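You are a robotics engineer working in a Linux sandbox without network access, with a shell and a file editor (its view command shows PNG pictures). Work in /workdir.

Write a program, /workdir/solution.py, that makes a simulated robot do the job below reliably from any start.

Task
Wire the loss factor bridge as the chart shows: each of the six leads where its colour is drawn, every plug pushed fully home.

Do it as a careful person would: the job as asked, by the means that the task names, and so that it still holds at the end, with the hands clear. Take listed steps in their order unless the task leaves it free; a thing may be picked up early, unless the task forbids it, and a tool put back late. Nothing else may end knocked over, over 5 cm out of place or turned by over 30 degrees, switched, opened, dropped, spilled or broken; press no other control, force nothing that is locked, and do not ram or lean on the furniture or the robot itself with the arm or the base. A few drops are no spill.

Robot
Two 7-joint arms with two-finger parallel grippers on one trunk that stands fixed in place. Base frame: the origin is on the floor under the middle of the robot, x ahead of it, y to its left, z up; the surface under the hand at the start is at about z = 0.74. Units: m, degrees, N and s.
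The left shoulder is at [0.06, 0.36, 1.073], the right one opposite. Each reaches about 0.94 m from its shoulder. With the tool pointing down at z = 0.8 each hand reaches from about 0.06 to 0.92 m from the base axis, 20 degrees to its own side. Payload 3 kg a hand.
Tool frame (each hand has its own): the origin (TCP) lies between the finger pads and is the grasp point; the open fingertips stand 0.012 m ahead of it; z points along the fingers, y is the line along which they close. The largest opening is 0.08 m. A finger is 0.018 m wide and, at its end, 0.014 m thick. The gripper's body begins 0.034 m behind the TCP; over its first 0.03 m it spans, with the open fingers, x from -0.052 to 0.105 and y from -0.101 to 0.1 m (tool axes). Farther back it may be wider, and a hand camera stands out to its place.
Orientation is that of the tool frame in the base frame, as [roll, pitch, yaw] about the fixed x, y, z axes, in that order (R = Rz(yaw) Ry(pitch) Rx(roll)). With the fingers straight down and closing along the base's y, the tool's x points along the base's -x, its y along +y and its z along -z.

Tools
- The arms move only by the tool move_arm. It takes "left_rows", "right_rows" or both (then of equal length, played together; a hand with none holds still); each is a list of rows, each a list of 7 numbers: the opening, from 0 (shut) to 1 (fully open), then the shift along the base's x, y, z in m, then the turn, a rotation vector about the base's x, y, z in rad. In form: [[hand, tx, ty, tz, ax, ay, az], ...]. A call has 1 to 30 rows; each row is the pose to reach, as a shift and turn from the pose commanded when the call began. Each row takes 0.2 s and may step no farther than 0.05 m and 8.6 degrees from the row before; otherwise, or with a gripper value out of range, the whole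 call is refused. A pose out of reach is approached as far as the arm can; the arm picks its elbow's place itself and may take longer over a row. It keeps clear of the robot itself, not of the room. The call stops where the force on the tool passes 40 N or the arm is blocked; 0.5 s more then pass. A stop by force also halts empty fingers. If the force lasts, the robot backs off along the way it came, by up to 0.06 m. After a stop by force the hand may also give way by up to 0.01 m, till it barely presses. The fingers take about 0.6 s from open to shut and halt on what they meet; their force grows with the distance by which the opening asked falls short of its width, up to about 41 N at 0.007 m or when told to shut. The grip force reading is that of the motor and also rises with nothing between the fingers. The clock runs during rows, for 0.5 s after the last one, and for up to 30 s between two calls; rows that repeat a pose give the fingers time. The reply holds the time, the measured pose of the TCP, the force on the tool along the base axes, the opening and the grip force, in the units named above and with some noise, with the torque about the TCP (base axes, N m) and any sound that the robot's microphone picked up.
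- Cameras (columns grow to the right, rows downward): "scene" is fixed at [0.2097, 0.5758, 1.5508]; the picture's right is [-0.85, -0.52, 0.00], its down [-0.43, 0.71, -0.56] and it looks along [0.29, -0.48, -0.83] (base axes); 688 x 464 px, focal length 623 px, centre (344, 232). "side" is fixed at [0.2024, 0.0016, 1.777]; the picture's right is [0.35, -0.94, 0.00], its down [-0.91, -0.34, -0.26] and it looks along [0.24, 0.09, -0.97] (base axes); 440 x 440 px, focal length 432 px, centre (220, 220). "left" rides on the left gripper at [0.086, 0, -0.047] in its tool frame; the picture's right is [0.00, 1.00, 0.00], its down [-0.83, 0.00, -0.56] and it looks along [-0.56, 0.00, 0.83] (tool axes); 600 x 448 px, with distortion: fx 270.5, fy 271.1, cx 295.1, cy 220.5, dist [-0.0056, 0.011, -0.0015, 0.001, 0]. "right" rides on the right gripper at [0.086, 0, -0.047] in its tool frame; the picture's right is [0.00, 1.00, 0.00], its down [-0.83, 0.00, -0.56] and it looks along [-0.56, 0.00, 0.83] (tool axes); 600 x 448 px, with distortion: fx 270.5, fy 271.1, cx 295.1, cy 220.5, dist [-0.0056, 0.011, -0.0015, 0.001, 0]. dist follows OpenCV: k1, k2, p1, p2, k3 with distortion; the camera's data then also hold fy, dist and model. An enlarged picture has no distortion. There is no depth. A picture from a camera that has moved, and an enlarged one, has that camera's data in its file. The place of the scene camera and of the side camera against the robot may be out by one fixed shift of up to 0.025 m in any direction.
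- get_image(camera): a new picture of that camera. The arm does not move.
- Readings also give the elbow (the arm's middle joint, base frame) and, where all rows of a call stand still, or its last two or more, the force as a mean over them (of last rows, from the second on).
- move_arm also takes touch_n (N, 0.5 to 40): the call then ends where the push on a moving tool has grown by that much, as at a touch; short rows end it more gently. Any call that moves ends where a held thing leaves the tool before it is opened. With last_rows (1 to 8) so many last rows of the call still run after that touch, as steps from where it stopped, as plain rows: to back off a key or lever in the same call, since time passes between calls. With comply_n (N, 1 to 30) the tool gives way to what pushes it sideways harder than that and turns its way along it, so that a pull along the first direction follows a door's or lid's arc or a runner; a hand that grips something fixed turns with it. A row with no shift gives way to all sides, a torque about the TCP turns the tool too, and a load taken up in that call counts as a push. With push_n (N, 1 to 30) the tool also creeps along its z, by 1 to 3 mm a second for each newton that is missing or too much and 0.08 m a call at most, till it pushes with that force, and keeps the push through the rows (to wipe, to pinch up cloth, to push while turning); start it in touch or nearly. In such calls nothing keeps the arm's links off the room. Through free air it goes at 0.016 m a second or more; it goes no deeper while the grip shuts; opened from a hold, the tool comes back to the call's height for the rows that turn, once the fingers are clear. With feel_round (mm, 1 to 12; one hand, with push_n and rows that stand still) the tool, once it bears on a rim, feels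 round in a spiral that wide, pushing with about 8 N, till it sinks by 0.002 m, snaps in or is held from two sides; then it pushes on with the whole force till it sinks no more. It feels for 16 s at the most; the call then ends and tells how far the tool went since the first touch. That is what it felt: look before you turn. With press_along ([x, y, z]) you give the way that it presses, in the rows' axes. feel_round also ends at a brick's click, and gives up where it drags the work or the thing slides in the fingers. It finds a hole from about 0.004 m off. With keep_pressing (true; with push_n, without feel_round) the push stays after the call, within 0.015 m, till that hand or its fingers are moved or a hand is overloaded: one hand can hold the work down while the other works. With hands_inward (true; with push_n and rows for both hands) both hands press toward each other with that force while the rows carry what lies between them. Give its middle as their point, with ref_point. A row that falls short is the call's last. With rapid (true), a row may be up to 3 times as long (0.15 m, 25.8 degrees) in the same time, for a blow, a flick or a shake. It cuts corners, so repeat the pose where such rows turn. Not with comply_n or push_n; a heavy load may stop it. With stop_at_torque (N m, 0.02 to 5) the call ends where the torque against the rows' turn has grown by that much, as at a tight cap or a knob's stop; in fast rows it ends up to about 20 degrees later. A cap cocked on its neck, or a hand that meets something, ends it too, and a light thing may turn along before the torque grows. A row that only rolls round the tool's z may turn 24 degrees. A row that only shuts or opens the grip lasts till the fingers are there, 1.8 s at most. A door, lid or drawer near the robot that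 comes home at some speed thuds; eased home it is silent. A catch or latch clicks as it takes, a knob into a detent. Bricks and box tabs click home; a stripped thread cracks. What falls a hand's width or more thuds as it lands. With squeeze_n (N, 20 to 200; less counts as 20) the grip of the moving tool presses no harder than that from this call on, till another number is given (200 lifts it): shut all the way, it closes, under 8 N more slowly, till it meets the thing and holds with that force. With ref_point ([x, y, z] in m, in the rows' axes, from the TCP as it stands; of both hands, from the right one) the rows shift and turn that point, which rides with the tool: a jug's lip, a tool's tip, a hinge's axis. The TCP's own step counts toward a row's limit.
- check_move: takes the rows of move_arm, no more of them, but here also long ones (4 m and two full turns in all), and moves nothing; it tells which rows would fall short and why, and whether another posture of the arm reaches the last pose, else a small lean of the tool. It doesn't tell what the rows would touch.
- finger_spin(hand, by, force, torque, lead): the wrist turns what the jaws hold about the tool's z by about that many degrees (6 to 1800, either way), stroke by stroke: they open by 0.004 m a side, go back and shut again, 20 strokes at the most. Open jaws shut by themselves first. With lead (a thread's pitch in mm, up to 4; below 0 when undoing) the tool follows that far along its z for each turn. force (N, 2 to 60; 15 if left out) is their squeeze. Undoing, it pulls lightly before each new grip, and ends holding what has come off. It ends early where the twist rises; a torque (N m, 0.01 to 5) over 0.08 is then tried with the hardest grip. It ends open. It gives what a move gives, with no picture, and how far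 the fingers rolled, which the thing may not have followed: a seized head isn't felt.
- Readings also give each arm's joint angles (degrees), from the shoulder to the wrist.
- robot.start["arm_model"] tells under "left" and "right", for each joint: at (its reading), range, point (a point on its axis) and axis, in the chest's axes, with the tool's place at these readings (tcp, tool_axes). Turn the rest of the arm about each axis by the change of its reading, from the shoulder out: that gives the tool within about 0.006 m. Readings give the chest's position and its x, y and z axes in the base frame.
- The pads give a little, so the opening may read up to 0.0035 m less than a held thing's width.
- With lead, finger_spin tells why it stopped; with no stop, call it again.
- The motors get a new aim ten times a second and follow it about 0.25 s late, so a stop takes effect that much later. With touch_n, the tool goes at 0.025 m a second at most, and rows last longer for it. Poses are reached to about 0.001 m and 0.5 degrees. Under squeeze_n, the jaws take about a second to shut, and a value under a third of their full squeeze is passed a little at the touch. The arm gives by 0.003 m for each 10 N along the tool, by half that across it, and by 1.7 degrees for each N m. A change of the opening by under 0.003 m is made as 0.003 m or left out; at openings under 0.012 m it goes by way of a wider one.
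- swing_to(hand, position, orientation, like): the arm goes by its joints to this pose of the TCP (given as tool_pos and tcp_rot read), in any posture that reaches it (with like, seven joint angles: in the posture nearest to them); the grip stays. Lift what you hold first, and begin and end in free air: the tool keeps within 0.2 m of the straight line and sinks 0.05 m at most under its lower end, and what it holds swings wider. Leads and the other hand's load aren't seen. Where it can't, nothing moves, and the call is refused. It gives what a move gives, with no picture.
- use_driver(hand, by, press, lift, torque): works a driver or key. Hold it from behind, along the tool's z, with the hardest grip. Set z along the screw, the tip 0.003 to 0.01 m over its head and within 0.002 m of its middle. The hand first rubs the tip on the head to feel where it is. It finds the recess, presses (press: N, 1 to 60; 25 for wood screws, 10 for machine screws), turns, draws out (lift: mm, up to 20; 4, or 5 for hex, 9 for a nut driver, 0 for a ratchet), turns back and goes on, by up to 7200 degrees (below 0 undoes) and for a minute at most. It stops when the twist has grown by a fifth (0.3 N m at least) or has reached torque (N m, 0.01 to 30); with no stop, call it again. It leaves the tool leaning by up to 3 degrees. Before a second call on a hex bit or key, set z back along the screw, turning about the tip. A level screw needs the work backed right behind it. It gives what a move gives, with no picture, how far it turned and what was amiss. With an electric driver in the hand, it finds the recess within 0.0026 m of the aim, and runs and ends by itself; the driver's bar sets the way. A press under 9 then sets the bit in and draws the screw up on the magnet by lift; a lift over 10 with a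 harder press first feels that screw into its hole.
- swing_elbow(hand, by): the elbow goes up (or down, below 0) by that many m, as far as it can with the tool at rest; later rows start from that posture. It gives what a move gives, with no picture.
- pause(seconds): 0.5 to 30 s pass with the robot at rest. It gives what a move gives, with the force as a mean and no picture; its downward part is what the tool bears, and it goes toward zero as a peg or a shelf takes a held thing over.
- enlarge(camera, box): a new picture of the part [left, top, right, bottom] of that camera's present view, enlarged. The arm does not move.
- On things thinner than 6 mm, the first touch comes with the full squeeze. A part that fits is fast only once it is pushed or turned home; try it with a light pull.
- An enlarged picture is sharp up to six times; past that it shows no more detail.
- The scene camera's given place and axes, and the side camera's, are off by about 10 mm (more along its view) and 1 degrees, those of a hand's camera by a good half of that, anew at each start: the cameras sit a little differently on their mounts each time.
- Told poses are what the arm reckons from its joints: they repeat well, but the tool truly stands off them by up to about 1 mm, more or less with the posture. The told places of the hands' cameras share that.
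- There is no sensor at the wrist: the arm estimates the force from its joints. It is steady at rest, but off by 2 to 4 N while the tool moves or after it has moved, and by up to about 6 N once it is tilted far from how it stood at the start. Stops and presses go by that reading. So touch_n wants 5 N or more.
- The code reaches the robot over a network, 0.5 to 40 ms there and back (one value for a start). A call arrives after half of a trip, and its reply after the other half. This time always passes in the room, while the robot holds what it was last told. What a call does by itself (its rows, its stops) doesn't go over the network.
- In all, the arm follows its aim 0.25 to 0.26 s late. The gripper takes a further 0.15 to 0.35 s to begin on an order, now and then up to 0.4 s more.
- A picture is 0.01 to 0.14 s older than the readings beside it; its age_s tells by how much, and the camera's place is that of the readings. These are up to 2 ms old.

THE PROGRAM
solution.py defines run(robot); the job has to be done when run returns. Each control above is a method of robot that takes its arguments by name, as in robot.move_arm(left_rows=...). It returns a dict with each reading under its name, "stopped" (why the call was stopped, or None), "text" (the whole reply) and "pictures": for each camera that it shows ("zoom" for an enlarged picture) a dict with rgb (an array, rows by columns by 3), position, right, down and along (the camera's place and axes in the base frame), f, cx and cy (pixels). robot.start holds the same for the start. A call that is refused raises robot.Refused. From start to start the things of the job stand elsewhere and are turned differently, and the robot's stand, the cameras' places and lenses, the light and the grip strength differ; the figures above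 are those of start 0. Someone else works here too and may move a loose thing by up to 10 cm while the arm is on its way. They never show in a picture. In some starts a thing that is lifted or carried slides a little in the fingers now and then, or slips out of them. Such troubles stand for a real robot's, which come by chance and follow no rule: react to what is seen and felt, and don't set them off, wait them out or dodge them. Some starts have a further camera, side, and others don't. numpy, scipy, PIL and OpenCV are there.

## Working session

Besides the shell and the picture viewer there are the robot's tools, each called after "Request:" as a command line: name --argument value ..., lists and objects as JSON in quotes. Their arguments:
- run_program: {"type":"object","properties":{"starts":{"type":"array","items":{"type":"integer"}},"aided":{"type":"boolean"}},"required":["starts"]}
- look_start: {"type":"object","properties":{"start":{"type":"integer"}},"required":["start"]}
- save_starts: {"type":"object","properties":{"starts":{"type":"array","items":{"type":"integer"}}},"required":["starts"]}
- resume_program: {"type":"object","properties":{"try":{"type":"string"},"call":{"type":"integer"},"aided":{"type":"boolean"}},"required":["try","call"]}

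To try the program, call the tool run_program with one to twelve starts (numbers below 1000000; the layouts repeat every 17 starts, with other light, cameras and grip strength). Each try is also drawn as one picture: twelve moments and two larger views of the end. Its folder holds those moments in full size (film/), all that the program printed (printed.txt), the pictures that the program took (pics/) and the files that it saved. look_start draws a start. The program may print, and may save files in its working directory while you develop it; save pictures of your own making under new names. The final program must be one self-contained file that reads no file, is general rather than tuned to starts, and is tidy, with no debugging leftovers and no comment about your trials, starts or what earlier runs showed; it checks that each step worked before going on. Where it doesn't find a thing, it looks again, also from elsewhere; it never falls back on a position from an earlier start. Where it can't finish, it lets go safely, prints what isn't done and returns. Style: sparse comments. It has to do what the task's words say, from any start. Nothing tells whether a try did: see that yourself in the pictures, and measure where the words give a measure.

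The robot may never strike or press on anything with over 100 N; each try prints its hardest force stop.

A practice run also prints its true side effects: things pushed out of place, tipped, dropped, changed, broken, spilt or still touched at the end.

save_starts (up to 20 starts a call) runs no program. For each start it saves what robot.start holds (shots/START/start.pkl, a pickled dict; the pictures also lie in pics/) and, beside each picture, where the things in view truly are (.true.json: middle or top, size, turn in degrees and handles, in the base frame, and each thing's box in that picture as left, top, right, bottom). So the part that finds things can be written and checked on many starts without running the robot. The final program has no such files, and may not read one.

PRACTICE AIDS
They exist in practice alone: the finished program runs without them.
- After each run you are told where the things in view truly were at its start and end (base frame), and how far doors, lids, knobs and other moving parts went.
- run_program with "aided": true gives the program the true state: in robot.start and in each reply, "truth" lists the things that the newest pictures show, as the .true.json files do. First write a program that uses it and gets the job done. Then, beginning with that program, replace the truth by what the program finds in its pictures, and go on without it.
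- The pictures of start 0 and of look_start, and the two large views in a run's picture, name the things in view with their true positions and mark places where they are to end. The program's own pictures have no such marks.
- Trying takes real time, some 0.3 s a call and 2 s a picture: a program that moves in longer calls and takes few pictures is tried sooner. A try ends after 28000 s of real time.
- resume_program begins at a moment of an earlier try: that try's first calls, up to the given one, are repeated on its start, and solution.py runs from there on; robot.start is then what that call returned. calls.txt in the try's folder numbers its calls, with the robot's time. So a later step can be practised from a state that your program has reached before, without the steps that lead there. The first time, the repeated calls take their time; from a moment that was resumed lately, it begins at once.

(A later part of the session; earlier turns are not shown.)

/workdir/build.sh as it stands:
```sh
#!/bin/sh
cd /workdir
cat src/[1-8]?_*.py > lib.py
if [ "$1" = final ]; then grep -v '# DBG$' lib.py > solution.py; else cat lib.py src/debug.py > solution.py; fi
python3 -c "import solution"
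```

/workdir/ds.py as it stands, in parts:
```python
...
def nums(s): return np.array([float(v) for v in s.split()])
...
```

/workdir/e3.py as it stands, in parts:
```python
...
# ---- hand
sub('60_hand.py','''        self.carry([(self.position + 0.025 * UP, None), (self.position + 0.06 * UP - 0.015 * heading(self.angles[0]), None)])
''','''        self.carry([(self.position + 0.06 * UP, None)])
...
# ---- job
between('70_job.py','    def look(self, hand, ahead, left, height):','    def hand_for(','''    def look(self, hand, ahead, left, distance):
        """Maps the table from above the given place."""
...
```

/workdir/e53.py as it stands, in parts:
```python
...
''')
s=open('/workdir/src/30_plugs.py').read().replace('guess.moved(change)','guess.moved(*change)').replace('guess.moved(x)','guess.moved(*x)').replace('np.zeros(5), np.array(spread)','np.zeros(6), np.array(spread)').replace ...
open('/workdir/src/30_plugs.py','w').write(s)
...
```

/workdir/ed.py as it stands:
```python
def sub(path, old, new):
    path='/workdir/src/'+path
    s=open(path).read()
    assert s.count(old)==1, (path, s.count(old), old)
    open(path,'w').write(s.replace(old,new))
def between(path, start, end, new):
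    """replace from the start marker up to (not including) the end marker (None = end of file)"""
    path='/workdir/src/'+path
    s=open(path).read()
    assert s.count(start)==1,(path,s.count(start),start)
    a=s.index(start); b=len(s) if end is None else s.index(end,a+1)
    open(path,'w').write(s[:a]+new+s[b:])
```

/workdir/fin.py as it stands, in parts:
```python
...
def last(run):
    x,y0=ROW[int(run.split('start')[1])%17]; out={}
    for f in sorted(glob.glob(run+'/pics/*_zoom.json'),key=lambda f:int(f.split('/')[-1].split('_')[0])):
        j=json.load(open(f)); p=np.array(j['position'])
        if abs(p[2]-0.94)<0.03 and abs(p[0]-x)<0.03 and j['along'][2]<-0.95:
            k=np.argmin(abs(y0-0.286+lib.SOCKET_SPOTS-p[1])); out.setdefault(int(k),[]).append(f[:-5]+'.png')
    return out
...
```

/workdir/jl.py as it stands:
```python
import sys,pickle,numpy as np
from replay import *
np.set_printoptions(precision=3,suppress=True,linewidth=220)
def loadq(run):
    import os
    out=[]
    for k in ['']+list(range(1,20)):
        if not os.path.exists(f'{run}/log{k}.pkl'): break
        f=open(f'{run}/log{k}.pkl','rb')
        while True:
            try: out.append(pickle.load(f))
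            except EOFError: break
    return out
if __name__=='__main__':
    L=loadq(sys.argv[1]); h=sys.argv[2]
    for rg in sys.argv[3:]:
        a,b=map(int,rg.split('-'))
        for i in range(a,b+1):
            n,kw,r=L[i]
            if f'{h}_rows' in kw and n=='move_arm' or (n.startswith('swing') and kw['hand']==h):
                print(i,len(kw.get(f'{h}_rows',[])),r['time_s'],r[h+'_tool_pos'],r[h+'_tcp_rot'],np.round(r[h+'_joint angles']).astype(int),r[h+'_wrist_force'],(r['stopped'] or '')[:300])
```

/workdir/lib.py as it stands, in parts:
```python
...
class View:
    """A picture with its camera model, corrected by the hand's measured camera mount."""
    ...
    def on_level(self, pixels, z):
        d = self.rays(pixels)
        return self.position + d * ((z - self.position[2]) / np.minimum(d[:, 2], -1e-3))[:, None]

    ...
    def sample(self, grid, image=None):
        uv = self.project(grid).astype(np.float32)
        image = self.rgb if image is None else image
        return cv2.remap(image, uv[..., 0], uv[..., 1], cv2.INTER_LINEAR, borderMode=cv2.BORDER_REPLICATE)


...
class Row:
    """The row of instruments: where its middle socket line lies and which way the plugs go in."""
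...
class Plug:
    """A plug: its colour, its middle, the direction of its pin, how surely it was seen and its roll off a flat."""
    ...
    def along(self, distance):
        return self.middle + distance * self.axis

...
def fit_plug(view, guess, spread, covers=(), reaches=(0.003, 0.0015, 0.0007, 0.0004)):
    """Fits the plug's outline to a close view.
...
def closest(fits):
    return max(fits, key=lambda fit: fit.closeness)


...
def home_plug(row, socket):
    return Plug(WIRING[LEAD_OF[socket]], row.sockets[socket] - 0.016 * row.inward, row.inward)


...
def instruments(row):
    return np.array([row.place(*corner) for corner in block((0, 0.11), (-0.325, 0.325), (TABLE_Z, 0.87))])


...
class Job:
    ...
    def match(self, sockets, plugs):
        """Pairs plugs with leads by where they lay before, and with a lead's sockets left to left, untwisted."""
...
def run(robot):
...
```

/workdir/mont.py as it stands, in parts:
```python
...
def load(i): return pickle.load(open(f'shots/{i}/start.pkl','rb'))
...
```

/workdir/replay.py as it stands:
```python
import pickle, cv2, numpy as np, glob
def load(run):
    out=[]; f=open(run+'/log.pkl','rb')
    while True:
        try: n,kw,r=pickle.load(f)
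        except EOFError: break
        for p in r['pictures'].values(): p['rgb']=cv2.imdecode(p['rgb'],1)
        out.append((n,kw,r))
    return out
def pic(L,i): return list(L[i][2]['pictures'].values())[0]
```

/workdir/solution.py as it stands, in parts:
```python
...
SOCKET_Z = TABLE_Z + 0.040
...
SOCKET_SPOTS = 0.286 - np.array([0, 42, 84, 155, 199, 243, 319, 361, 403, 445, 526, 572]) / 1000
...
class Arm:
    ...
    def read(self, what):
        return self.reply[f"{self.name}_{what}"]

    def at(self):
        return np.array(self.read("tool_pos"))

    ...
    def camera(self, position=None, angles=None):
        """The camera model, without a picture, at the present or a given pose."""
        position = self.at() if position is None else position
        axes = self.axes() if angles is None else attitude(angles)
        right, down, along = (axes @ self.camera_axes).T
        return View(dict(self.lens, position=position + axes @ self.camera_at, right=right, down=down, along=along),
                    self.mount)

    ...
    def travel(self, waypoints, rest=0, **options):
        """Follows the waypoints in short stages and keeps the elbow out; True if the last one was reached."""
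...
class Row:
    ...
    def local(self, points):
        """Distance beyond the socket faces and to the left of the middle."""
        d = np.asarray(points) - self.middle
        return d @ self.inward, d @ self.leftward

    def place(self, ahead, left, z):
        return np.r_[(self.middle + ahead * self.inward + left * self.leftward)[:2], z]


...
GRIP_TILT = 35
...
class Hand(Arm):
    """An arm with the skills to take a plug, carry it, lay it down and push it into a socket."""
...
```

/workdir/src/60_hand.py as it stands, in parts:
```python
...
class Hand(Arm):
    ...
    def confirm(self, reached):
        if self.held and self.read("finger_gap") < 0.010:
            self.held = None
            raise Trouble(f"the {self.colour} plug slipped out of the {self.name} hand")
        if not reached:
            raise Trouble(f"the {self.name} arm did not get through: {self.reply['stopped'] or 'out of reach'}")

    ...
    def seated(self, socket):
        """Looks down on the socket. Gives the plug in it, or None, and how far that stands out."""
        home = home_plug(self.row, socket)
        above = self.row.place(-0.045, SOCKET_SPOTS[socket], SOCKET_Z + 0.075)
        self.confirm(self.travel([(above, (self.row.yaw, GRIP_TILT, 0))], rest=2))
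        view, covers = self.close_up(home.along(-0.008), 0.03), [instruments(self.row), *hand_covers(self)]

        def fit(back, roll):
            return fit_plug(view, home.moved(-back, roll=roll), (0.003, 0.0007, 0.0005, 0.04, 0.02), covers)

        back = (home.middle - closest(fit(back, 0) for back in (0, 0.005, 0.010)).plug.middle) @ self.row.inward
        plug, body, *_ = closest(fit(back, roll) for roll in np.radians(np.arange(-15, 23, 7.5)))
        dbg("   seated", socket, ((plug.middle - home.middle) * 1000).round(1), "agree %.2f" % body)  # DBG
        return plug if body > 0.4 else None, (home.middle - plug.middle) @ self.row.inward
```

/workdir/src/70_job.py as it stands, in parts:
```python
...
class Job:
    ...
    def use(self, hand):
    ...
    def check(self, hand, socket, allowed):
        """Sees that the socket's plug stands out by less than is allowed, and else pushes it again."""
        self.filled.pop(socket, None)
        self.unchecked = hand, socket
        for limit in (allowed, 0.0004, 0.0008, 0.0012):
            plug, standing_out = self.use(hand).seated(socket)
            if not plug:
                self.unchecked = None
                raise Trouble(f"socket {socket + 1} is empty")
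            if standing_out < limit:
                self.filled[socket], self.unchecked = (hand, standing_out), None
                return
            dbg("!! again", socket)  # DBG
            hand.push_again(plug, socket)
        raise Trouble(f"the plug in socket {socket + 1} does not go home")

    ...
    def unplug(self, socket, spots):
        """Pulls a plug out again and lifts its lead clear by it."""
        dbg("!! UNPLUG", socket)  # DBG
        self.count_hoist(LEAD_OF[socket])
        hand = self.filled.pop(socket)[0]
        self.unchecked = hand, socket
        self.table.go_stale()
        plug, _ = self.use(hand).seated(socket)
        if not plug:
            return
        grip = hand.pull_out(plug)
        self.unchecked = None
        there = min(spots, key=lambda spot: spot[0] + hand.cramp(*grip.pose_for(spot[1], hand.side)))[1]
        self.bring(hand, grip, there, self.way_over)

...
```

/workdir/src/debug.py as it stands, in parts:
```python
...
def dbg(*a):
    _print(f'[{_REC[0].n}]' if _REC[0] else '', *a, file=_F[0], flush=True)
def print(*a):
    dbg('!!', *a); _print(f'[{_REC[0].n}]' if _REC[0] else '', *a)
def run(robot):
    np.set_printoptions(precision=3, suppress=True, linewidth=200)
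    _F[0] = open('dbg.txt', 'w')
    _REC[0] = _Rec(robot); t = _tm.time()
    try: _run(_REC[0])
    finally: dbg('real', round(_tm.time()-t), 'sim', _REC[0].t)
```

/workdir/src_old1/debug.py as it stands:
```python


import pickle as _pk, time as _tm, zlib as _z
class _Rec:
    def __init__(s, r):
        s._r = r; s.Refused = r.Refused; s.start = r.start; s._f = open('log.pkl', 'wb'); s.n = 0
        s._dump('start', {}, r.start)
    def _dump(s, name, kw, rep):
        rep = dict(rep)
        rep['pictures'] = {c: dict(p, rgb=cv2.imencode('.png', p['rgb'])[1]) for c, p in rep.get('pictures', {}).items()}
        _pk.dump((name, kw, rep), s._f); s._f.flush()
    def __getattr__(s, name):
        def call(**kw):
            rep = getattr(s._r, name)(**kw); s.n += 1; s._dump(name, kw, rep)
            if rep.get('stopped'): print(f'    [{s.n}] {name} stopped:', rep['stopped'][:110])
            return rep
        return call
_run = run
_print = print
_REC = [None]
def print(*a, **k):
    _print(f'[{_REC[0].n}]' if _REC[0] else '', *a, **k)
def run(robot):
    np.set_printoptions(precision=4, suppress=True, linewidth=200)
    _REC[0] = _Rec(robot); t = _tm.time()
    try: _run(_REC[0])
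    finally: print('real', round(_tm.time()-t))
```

View /workdir/v/a.png

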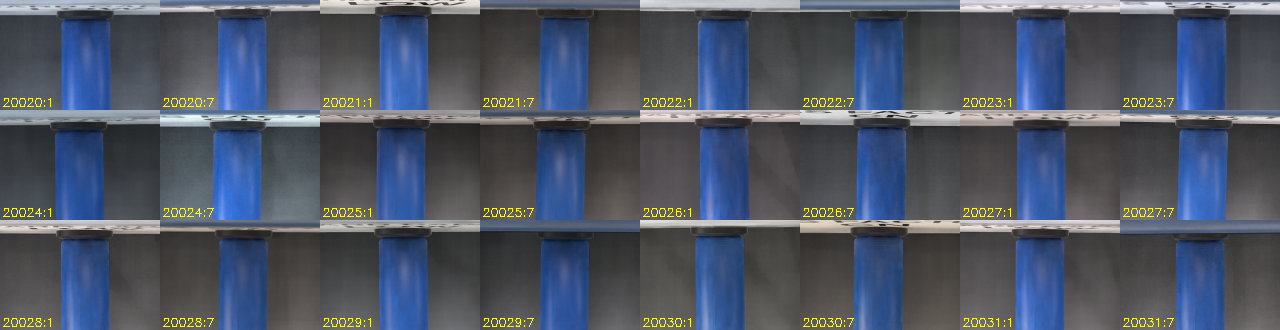

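View /workdir/v/b.png

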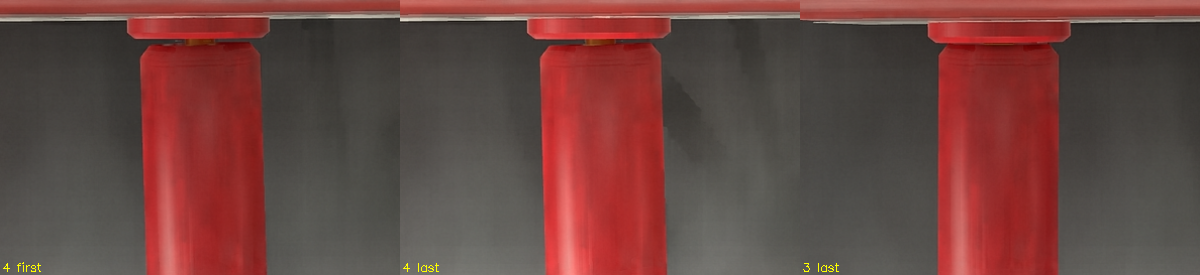

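```bash
cd /workdir; cat mkseat.py; nproc
```

```text
import sys,re,glob,pickle,numpy as np
from jl import loadq
from ds import nums
out=[]
for run in sorted(sum((glob.glob(f'runs/{a}_start*') for a in sys.argv[1:]),[])):
    L=loadq(run); mounts={}; rows={}; seen=set()
    for l in open(run+'/dbg.txt'):
        if g:=re.match(r'\[\d+\] (left|right) \d+ \S+ \[(.*?)\] \[(.*?)\] \[(.*?)\]',l): mounts[g[1]]=np.r_[np.radians(nums(g[2])),nums(g[3])/1000]; rows[g[1]]=nums(g[4])
        if g:=re.match(r'\[(\d+)\] +seated (\d+) \[(.*?)\] agree (\S+)',l):
            i=int(g[1]); hand=L[i][1]['camera']; x=nums(g[3])[0]; a=float(g[4])
            if a<0.9 or x<-0.25 or i%23==0:
                out.append(dict(run=run[5:].replace('_start','.'),call=i,pic=L[i][2]['pictures']['zoom'],mount=mounts[hand],row=rows[hand],sock=int(g[2]),x=x,a=a))
pickle.dump(out,open('seat.pkl','wb')); print(len(out))
2
```

```bash
cd /workdir && cat > t61.py <<'E'
import sys,re,glob,pickle,json,numpy as np,cv2
from jl import loadq
from ds import nums
from lib import *
import lib; lib.dbg=lambda *a:0
from multiprocessing import Pool
S=np.arange(0.012,0.0201,0.0001); T=np.arange(-0.011,0.01101,0.0001)
def patch(view,plug): return view.sample(plug.middle+S[:,None,None]*plug.axis+T[:,None]*plug.across)
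def one(run):
    out=[]; L=loadq(run); mounts={}; rows={}; pushes=[]
    for l in open(run+'/dbg.txt'):
        if g:=re.match(r'\[\d+\] (left|right) \d+ \S+ \[(.*?)\] \[(.*?)\] \[(.*?)\]',l): mounts[g[1]]=np.r_[np.radians(nums(g[2])),nums(g[3])/1000]; rows[g[1]]=nums(g[4])
        if g:=re.match(r'\[\d+\] +push (\S+) mm (\S+) N',l): pushes.append(f'{g[1]}/{float(g[2]):.0f}'+('s' if 'snap' in l else ''))
        if g:=re.match(r'\[(\d+)\] +seated (\d+) \[(.*?)\] agree (\S+)',l):
            i=int(g[1]); hand=L[i][1]['camera']; p=dict(L[i][2]['pictures']['zoom']); p['rgb']=cv2.imdecode(p['rgb'],1)
            if float(g[4])>0.4 and pushes:
                v=View(p,mounts[hand]); row=Row(rows[hand]); h=home_plug(row,int(g[2]))
                plug=fit_plug(v,Plug(h.colour,h.middle+nums(g[3])/1000,h.axis),(0.003,0.0007,0.0005,0.04,0.02),[instruments(row)]).plug
                out.append(dict(run=run[5:].replace('_start','.'),call=i,sock=int(g[2]),x=nums(g[3])[0],patch=patch(v,plug),cam=(v.position-plug.along(0.016))@plug.axis,pushes=pushes,med=np.median(p['rgb'].mean(2))))
            pushes=[]
    return out
if __name__=='__main__':
    runs=[r for r in sorted(glob.glob('runs/02[2-5]_*')+glob.glob('runs/030_*'))]+['runs/019_start39']
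    D=sum(Pool(2).map(one,runs),[])
    from fin import last
    f=last('runs/031_start20030')[4][0]; p=json.load(open(f[:-4]+'.json')); p['rgb']=cv2.imread(f)[...,::-1].copy()
    v=View(p,np.zeros(6)); H,W=p['rgb'].shape[:2]
    m=v.on_level([W/2,H*0.36],0.78)[0]
    plug=closest(fit_plug(v,Plug('red',m+[d,0,0],[1,0,0]),(0.004,0.003,0.008,0.04,0.02)) for d in np.arange(-.008,.009,.004)).plug
    D.append(dict(run='031.20030',call=0,sock=4,x=0,patch=patch(v,plug),cam=(v.position-plug.along(0.016))@plug.axis,pushes=[],med=np.median(p['rgb'].mean(2))))
    pickle.dump(D,open('gaps.pkl','wb')); print(len(D))
E
python3 t61.py && cat > t62.py <<'E'
import pickle,numpy as np,cv2
D=pickle.load(open('gaps.pkl','rb'))
S=np.arange(0.012,0.0201,0.0001); T=np.arange(-0.011,0.01101,0.0001)
def bare(d):
    rgb=d['patch'][(S>0.0149)&(S<0.0186)].astype(float)
    gold=np.maximum(rgb[...,:2].min(2)-rgb[...,2],0)/d['med']
    return 0.1*np.sum(gold[:,abs(T)<0.0013].mean(1)-gold[:,(abs(T)>0.003)&(abs(T)<0.0055)].mean(1)>0.15)
for d in D: d['g']=bare(d)
g=np.array([d['g'] for d in D]); print(np.bincount(np.round(g*10).astype(int)))
print('cam',np.percentile([d['cam']*1000 for d in D],[0,10,50,90,100]).round(1))
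top=sorted([d for d in D if d['g']<2],key=lambda d:-d['g'])[:20]
for d in top[:14]: print(d['run'],d['call'],d['sock'],'g%.1f x%.1f cam%.0f'%(d['g'],d['x'],d['cam']*1000),' '.join(d['pushes'][-3:]))
t=[]
for d in top:
    c=np.ascontiguousarray(d['patch'][::-1,:,::-1]); cv2.putText(c,'%s:%d %.1f'%(d['run'],d['sock'],d['g']),(40,76),0,0.4,(255,255,255),1); t.append(c)
cv2.imwrite('v/a.png',np.vstack([np.hstack(t[i:i+5]) for i in range(0,20,5)]))
E
python3 t62.py
```

```text
449
[436   0   0   0   0   0   1   1   0   2   0   2   0   0   2   0   0   0
   0   1   0   0   0   0   0   0   0   2   2]
cam [-10.8  -8.   -4.3   0.8   6.2]
022.74 291 3 g1.9 x-0.7 cam-0 17.3/22 18.1/25s 20.5/24
023.74 360 6 g1.4 x-1.5 cam3 11.8/13 13.3/12s 13.3/12s
023.74 652 7 g1.4 x-1.3 cam5 11.6/10 13.1/10s 13.1/10s
023.47 394 6 g1.1 x-1.3 cam-2 10.4/20 13.1/17s 13.1/17s
019.39 873 9 g1.1 x-1.4 cam-6 23.4/21 25.1/20s 25.8/22
023.47 683 10 g0.9 x-0.7 cam-3 10.9/14 13.6/14s 13.6/14s
031.20030 0 4 g0.9 x0.0 cam4 
023.39 135 0 g0.7 x-0.7 cam-7 12.5/7 13.6/7s 13.6/7s
023.47 170 0 g0.6 x-0.1 cam-3 11.8/8 13.5/8s 13.5/8s
022.19 216 0 g0.0 x0.5 cam-6 12.2/17 13.4/17s 14.4/21
022.19 268 8 g0.0 x0.1 cam-5 12.8/12 14.4/12s 14.4/16
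022.19 317 6 g0.0 x0.3 cam-6 10.8/14 13.9/10s 14.5/12
022.19 383 3 g0.0 x0.5 cam-5 12.6/13 14.4/14s 14.5/18
022.19 446 4 g0.0 x0.2 cam-5 11.8/19 13.4/18s 14.2/22
```

View /workdir/v/a.png

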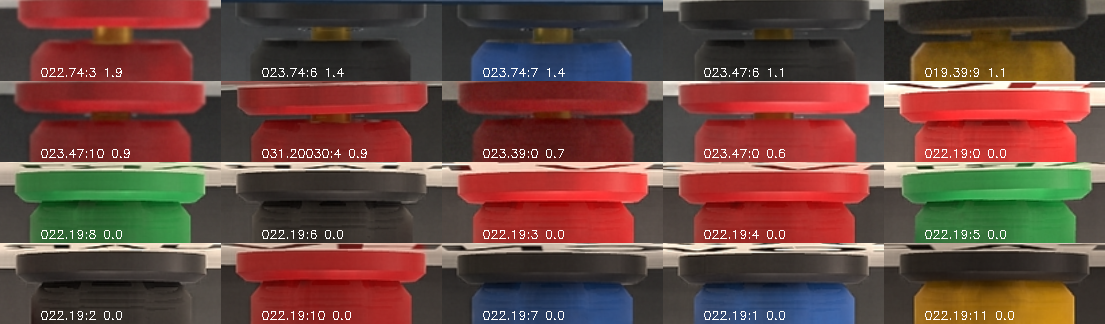

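```bash
cd /workdir && cp -r src src_old7 && python3 - <<'E'
from ed import *
s=open('src/30_plugs.py').read()
s+='''

def bare_pin(view, plug):
    """The length of pin that shows from above between the plug's body and its socket."""
    steps, aside = np.arange(0.015, 0.0185, 0.0001), np.arange(-0.0055, 0.0055, 0.0001)
    rgb = view.sample(plug.middle + steps[:, None, None] * plug.axis + aside[:, None] * plug.across).astype(float)
    gold = np.maximum(rgb[..., :2].min(2) - rgb[..., 2], 0) / np.median(view.rgb.mean(2))
    middle, sides = gold[:, np.abs(aside) < 0.0013].mean(1), gold[:, np.abs(aside) > 0.003].mean(1)
    return 0.0001 * np.sum(middle - sides > 0.15)
'''
open('src/30_plugs.py','w').write(s)
sub('60_hand.py','''Gives the plug in it, or None, and how far that stands out."""''','''Gives the plug in it, or None, how far that stands out and how much pin is bare."""''')
sub('60_hand.py','''"agree %.2f" % body)  # DBG
        return plug if body > 0.4 else None, (home.middle - plug.middle) @ self.row.inward''','''"agree %.2f" % body, "bare %.1f" % (1000 * bare_pin(view, plug)))  # DBG
        return plug if body > 0.4 else None, (home.middle - plug.middle) @ self.row.inward, bare_pin(view, plug)''')
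sub('70_job.py','''stands out by less than is allowed, and else pushes it again."""''','''shows no pin and stands out by less than is allowed; else pushes it again."""''')
sub('70_job.py','''        for limit in (allowed, 0.0004, 0.0008, 0.0012):
            plug, standing_out = self.use(hand).seated(socket)''','''        for limit, most_bare in ((allowed, 0.0003), (0.0004, 0.0003), (0.0008, 0.0003), (0.0012, np.inf)):
            plug, standing_out, bare = self.use(hand).seated(socket)''')
sub('70_job.py','''if standing_out < limit:''','''if standing_out < limit and bare < most_bare:''')
sub('70_job.py','''plug, _ = self.use(hand).seated(socket)''','''plug, *_ = self.use(hand).seated(socket)''')
E
grep -n "seated(" src/[1-8]*.py | cut -c1-110; ./build.sh final && python3 tidy.py | cut -c1-140; ./build.sh; python3 - <<'E'
s=open('/workdir/runs/023_start47/solution.py').read()
print(s[s.index("finally: dbg('real'"):][:2200])
E
```

```text
src/60_hand.py:192:    def seated(self, socket):
src/70_job.py:217:            plug, standing_out, bare = self.use(hand).seated(socket)
src/70_job.py:305:        plug, *_ = self.use(hand).seated(socket)
never read: []
unused in pose_for {'side'}
1722 lines
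['# The sockets from left to right: capacitor 0-2, source 3-5, bridge 6-9, specimen 10-11.', "# Views of the sockets for the calibration: th
finally: dbg('real', round(_tm.time()-t), 'sim', _REC[0].t)

_insert = Hand.insert
def _forced(self, socket, filled):
    return _insert(self, socket, filled) and socket % 2 == 0
Hand.insert = _forced
_push = Hand.push_home
def _short(self, face):
    depth = (self.at() - face) @ self.row.inward
    if depth < 0.008 and not getattr(self, 'n', 0) % 3:
        self.n = getattr(self, 'n', 0) + 1
        go, heard = self.go, []
        def stop(*a, **k):
            if k.get('pressing') and heard: return True
            r = go(*a, **k)
            if 'snap' in self.reply['text']: heard.append(1); dbg('!! SHORT')
            return r
        self.go = stop
        try: s, d = _push(self, face)
        finally: del self.go
        return False, d
    self.n = getattr(self, 'n', 0) + (depth < 0.008)
    return _push(self, face)
Hand.push_home = _short
```

```bash
cd /workdir && cat >> solution.py <<'E'

_push = Hand.push_home
def _short(self, face):
    depth = (self.at() - face) @ self.row.inward
    if depth < 0.008:
        go, heard = self.go, []
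        def stop(*a, **k):
            if k.get('pressing') and heard: return True
            r = go(*a, **k)
            if 'snap' in self.reply['text']: heard.append(1)
            return r
        self.go = stop
        try: return _push(self, face)
        finally: del self.go
    return _push(self, face)
Hand.push_home = _short
E
python3 -c "import solution"
```

```text
(no output)
```

Request:
run_program --starts '[20030,142]'

```text
start 20030: the program ran to its end; ended at 1589 s after 1144 calls; force stops 0; side effects: none; picture: runs/032_start20030/film.png
truly, at the start (base frame, m): yellow test lead middle [0.504, 0.42, 0.743]; yellow test plug middle [0.646, 0.438, 0.748], turned -96.0 degrees; yellow test plug middle [0.639, 0.373, 0.748], turned -96.0 degrees; red test lead middle [0.407, 0.169, 0.743]; red test plug middle [0.551, 0.191, 0.748], turned -94.0 degrees; red test plug middle [0.541, 0.124, 0.748], turned -89.0 degrees; black test lead middle [0.51, 0.148, 0.744]; black test plug middle [0.653, 0.14, 0.748], turned -106.0 degrees; black test plug middle [0.634, 0.077, 0.748], turned -99.0 degrees; green test lead middle [0.474, -0.021, 0.744]; green test plug middle [0.618, 0.021, 0.748], turned -86.0 degrees; green test plug middle [0.607, -0.035, 0.748], turned -78.0 degrees; red test lead middle [0.525, -0.107, 0.744]; red test plug middle [0.672, -0.1, 0.748], turned -99.0 degrees; red test plug middle [0.652, -0.163, 0.748], turned -92.0 degrees; blue test lead middle [0.425, -0.154, 0.743]
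truly, at the end (base frame, m): yellow test lead middle [0.575, -0.156, 0.758]; yellow test plug middle [0.711, -0.093, 0.78], turned -90.0 degrees; yellow test plug middle [0.71, -0.22, 0.78], turned -90.0 degrees; red test lead middle [0.598, 0.252, 0.758]; red test plug middle [0.711, 0.352, 0.78], turned -89.0 degrees; red test plug middle [0.711, 0.197, 0.78], turned -91.0 degrees; black test lead middle [0.596, 0.174, 0.755]; black test plug middle [0.711, 0.268, 0.78], turned -90.0 degrees; black test plug middle [0.711, 0.033, 0.78], turned -90.0 degrees; green test lead middle [0.579, 0.035, 0.755]; green test plug middle [0.711, 0.109, 0.78], turned -90.0 degrees; green test plug middle [0.711, -0.051, 0.78], turned -90.0 degrees; red test lead middle [0.605, -0.011, 0.758]; red test plug middle [0.711, 0.153, 0.78], turned -90.0 degrees; red test plug middle [0.711, -0.174, 0.78], turned -90.0 degrees; blue test lead middle [0.602, 0.147, 0.763]
[1144] All six leads are wired.

start 142: the program ran to its end; ended at 1357 s after 1041 calls; force stops 0; side effects: none; picture: runs/032_start142/film.png
truly, at the start (base frame, m): yellow test lead middle [0.328, 0.258, 0.743]; yellow test plug middle [0.471, 0.256, 0.748], turned -104.0 degrees; yellow test plug middle [0.455, 0.193, 0.748], turned -103.0 degrees; red test lead middle [0.396, 0.159, 0.743]; red test plug middle [0.539, 0.168, 0.748], turned -99.0 degrees; red test plug middle [0.528, 0.103, 0.748], turned -100.0 degrees; black test lead middle [0.438, -0.052, 0.743]; black test plug middle [0.552, 0.034, 0.748], turned -66.0 degrees; black test plug middle [0.579, -0.026, 0.748], turned -66.0 degrees; green test lead middle [0.406, -0.202, 0.744]; green test plug middle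 [0.537, -0.143, 0.748], turned -79.0 degrees; green test plug middle [0.548, -0.206, 0.748], turned -80.0 degrees; red test lead middle [0.385, -0.263, 0.744]; red test plug middle [0.527, -0.252, 0.748], turned -98.0 degrees; red test plug middle [0.519, -0.318, 0.748], turned -99.0 degrees; blue test lead middle [0.411, -0.389, 0.743]
truly, at the end (base frame, m): yellow test lead middle [0.475, -0.308, 0.759]; yellow test plug middle [0.611, -0.243, 0.78], turned -90.0 degrees; yellow test plug middle [0.611, -0.37, 0.78], turned -90.0 degrees; red test lead middle [0.477, 0.126, 0.756]; red test plug middle [0.611, 0.202, 0.78], turned -90.0 degrees; red test plug middle [0.611, 0.047, 0.78], turned -90.0 degrees; black test lead middle [0.486, 0.002, 0.755]; black test plug middle [0.611, 0.118, 0.78], turned -90.0 degrees; black test plug middle [0.611, -0.117, 0.78], turned -90.0 degrees; green test lead middle [0.509, -0.092, 0.761]; green test plug middle [0.611, -0.041, 0.78], turned -90.0 degrees; green test plug middle [0.611, -0.201, 0.78], turned -90.0 degrees; red test lead middle [0.508, -0.158, 0.764]; red test plug middle [0.611, 0.003, 0.78], turned -90.0 degrees; red test plug middle [0.611, -0.324, 0.78], turned -90.0 degrees; blue test lead middle [0.502, -0.004, 0.763]
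[1041] All six leads are wired.
```

```bash
cd /workdir && cp final_v2.py solution.py; for d in runs/032_*; do grep "seated\|again" $d/dbg.txt | head -n -12 | sed 's/.*seated \([0-9]*\) \[ *\([-0-9.]*\) .*bare \(.*\)/\1:\2|\3/; s/.*again.*/>/' | tr '\n' ' '; echo; done; python3 - <<'E'
from t61 import *
D=[d for d in one('runs/032_start20030')+one('runs/032_start142')]
pickle.dump(D,open('gaps2.pkl','wb'))
Y=[d for d in D if d['sock'] in (9,11)]
print([(d['run'],d['sock'],round(d['cam']*1000,1)) for d in Y])
cv2.imwrite('v/a.png',np.hstack([d['patch'][::-1,:,::-1] for d in Y]))
E
```

```text
0:-0.7|1.3 > 0:0.2|0.0 2:-0.2|0.0 3:0.1|0.0 6:0.|0.0 5:-1.3|1.6 > 5:0.4|0.0 8:-0.7|1.1 > 8:0.5|0.0 4:-0.8|0.6 > 4:0.3|0.0 10:0.|0.6 > 10:0.5|0.0 7:-0.3|0.4 > 7:0.6|0.0 1:-0.6|0.7 > 1:0.1|0.0 11:-0.4|0.7 > 11:0.5|0.0 9:0.5|0.0 
0:-0.9|0.9 > 0:0.|0.0 3:-0.3|0.6 > 3:0.4|0.0 2:0.5|0.0 5:-0.4|0.8 > 5:0.5|0.0 6:-1.2|1.7 > 6:0.6|0.0 8:0.4|0.0 4:0.3|0.0 10:-0.5|1.0 > 10:0.4|0.0 7:0.4|0.0 1:-0.9|1.0 > 1:0.4|0.0 11:-0.1|0.0 9:-0.9|1.4 > 9:0.5|0.0 
[('032.20030', 11, np.float64(-8.6)), ('032.20030', 9, np.float64(2.4)), ('032.20030', 9, np.float64(0.2)), ('032.142', 11, np.float64(-6.1)), ('032.142', 11, np.float64(-7.5)), ('032.142', 9, np.float64(-6.9))]
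```

View /workdir/v/a.png

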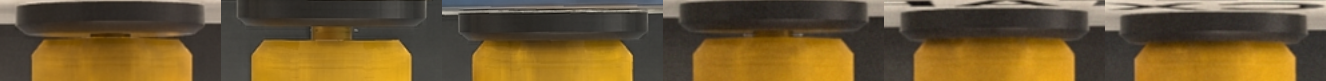

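```bash
cd /workdir && python3 - <<'E'
from ed import *
sub('60_hand.py','''        home = home_plug(self.row, socket)
        above = self.row.place(-0.045, SOCKET_SPOTS[socket], SOCKET_Z + 0.075)
        self.confirm(self.travel([(above, (self.row.yaw, GRIP_TILT, 0))], rest=2))
''','''        home, angles = home_plug(self.row, socket), (self.row.yaw, GRIP_TILT, 0)
        above = self.row.place(0, SOCKET_SPOTS[socket], SOCKET_Z + 0.075)
        above -= self.row.local(self.camera(above, angles).position)[0] * self.row.inward
        self.confirm(self.travel([(above, angles)], rest=2))
''')
E
./build.sh && python3 - <<'E'
s=open('/workdir/runs/032_start142/solution.py').read()
open('/workdir/solution.py','a').write('\n'+s[s.index("_push = Hand.push_home"):])
E
python3 -c "import solution"
```

```text
(no output)
```

Request:
run_program --starts '[20030,20021]'

```text
start 20030: the program ran to its end; ended at 1788 s after 1308 calls; force stops 1, the hardest at 40 N; side effects: none; picture: runs/033_start20030/film.png
truly, at the start (base frame, m): yellow test lead middle [0.504, 0.42, 0.743]; yellow test plug middle [0.646, 0.438, 0.748], turned -96.0 degrees; yellow test plug middle [0.639, 0.373, 0.748], turned -96.0 degrees; red test lead middle [0.407, 0.169, 0.743]; red test plug middle [0.551, 0.191, 0.748], turned -94.0 degrees; red test plug middle [0.541, 0.124, 0.748], turned -89.0 degrees; black test lead middle [0.51, 0.148, 0.744]; black test plug middle [0.653, 0.14, 0.748], turned -106.0 degrees; black test plug middle [0.634, 0.077, 0.748], turned -99.0 degrees; green test lead middle [0.474, -0.021, 0.744]; green test plug middle [0.618, 0.021, 0.748], turned -86.0 degrees; green test plug middle [0.607, -0.035, 0.748], turned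 -78.0 degrees; red test lead middle [0.525, -0.107, 0.744]; red test plug middle [0.672, -0.1, 0.748], turned -99.0 degrees; red test plug middle [0.652, -0.163, 0.748], turned -92.0 degrees; blue test lead middle [0.425, -0.154, 0.743]
truly, at the end (base frame, m): yellow test lead middle [0.575, -0.153, 0.758]; yellow test plug middle [0.711, -0.093, 0.78], turned -90.0 degrees; yellow test plug middle [0.711, -0.22, 0.78], turned -90.0 degrees; red test lead middle [0.581, 0.254, 0.756]; red test plug middle [0.711, 0.352, 0.78], turned -90.0 degrees; red test plug middle [0.711, 0.197, 0.78], turned -90.0 degrees; black test lead middle [0.593, 0.128, 0.756]; black test plug middle [0.711, 0.268, 0.78], turned -90.0 degrees; black test plug middle [0.711, 0.033, 0.78], turned -90.0 degrees; green test lead middle [0.58, 0.044, 0.755]; green test plug middle [0.711, 0.109, 0.78], turned -90.0 degrees; green test plug middle [0.711, -0.051, 0.78], turned -90.0 degrees; red test lead middle [0.607, -0.012, 0.759]; red test plug middle [0.711, 0.153, 0.78], turned -90.0 degrees; red test plug middle [0.711, -0.174, 0.78], turned -90.0 degrees; blue test lead middle [0.601, 0.149, 0.761]
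[1308] All six leads are wired.

start 20021: the program ran to its end; ended at 1438 s after 1122 calls; force stops 0; side effects: none; picture: runs/033_start20021/film.png
truly, at the start (base frame, m): yellow test lead middle [0.503, 0.28, 0.743]; yellow test plug middle [0.611, 0.374, 0.748], turned -62.0 degrees; yellow test plug middle [0.642, 0.315, 0.748], turned -62.0 degrees; red test lead middle [0.394, 0.121, 0.743]; red test plug middle [0.533, 0.159, 0.748], turned -88.0 degrees; red test plug middle [0.535, 0.093, 0.748], turned -88.0 degrees; black test lead middle [0.262, -0.036, 0.743]; black test plug middle [0.413, -0.023, 0.748], turned -98.0 degrees; black test plug middle [0.385, -0.089, 0.748], turned -93.0 degrees; green test lead middle [0.338, -0.085, 0.743]; green test plug middle [0.482, -0.079, 0.748], turned -100.0 degrees; green test plug middle [0.469, -0.143, 0.748], turned -102.0 degrees; red test lead middle [0.356, -0.205, 0.743]; red test plug middle [0.498, -0.186, 0.748], turned -96.0 degrees; red test plug middle [0.492, -0.252, 0.748], turned -96.0 degrees; blue test lead middle [0.402, -0.502, 0.743]
truly, at the end (base frame, m): yellow test lead middle [0.425, -0.259, 0.765]; yellow test plug middle [0.561, -0.32, 0.78], turned 90.0 degrees; yellow test plug middle [0.561, -0.194, 0.78], turned 92.0 degrees; red test lead middle [0.427, 0.176, 0.756]; red test plug middle [0.561, 0.252, 0.78], turned -90.0 degrees; red test plug middle [0.561, 0.097, 0.78], turned -90.0 degrees; black test lead middle [0.435, 0.049, 0.757]; black test plug middle [0.561, 0.168, 0.78], turned -90.0 degrees; black test plug middle [0.561, -0.067, 0.78], turned -90.0 degrees; green test lead middle [0.43, -0.06, 0.754]; green test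 plug middle [0.561, 0.009, 0.78], turned -90.0 degrees; green test plug middle [0.561, -0.151, 0.78], turned -90.0 degrees; red test lead middle [0.454, -0.114, 0.761]; red test plug middle [0.561, 0.053, 0.78], turned -90.0 degrees; red test plug middle [0.561, -0.274, 0.78], turned -90.0 degrees; blue test lead middle [0.451, 0.047, 0.762]
[410] the red plug has slid too far in the fingers
[1122] All six leads are wired.
```

```bash
cd /workdir; ./build.sh final; for d in runs/033_*; do grep "seated\|again" $d/dbg.txt | sed 's/.*seated \([0-9]*\) \[ *\([-0-9.]*\) .*bare \(.*\)/\1|\3/; s/.*again.*/>/' | tr '\n' ' '; echo; done; grep -B3 -A2 "stopped:" runs/033_start20030/dbg.txt | grep -B3 -A2 "stopped:.*\(40\|passe\|limit\)" | cut -c1-170
```

```text
0|0.5 > 0|0.0 3|1.2 > 3|0.0 2|0.4 > 2|0.0 5|1.6 > 5|0.0 6|0.0 10|0.9 > 10|0.0 4|0.0 8|0.7 > 8|0.0 7|0.3 > 7|0.0 1|0.4 > 1|0.0 11|0.2 9|1.2 > 9|0.0 0|0.0 1|0.0 2|0.0 3|0.0 4|0.3 > 4|0.0 9|0.1 11|0.2 10|0.0 8|0.0 7|0.0 6|0.0 5|0.0 
0|0.1 2|0.7 > 2|0.0 3|0.3 > 3|0.3 > 3|0.0 5|1.3 > 5|0.0 6|0.9 > 6|0.0 8|0.0 4|1.6 > 4|0.0 10|1.3 > 10|0.0 7|0.0 1|0.3 > 1|0.0 9|0.0 11|0.0 0|0.3 > 0|0.0 1|0.0 2|0.0 3|0.0 4|0.0 5|0.2 6|0.0 9|0.0 11|0.0 10|0.0 8|0.0 7|0.0 
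[860]       push 14.9 mm 22.9 N [14.9  0.7  0.4] [-24.3  -7.2   1.4] None
[861]       push 14.9 mm 28.2 N [14.9  0.7  0.4] [-29.6  -8.1   1.9] None
[862]       push 14.9 mm 30.9 N [14.9  0.8  0.3] [-32.3  -7.9   2.7] None
[863]     move_arm stopped: stopped in row 1 (right hand): the force on the tool passed its limit at 40 N (the readings are from after the stop); the commande
[863]       push 15.0 mm 4.3 N [15.   0.8  0.2] [-5.7 -1.4  0.8] None
[869]    seated 10 [0.7 0.7 0.9] agree 1.00 bare 0.0
```

```bash
cd /workdir && ./build.sh final && grep -c "dbg\|DBG\|_short\|open(" solution.py; python3 tidy.py | cut -c1-100; cp solution.py final_v3.py
```

```text
0
never read: []
unused in pose_for {'side'}
1723 lines
['# The sockets from left to right: capacitor 0-2, source 3-5, bridge 6-9, specimen 10-11.', "# View
```

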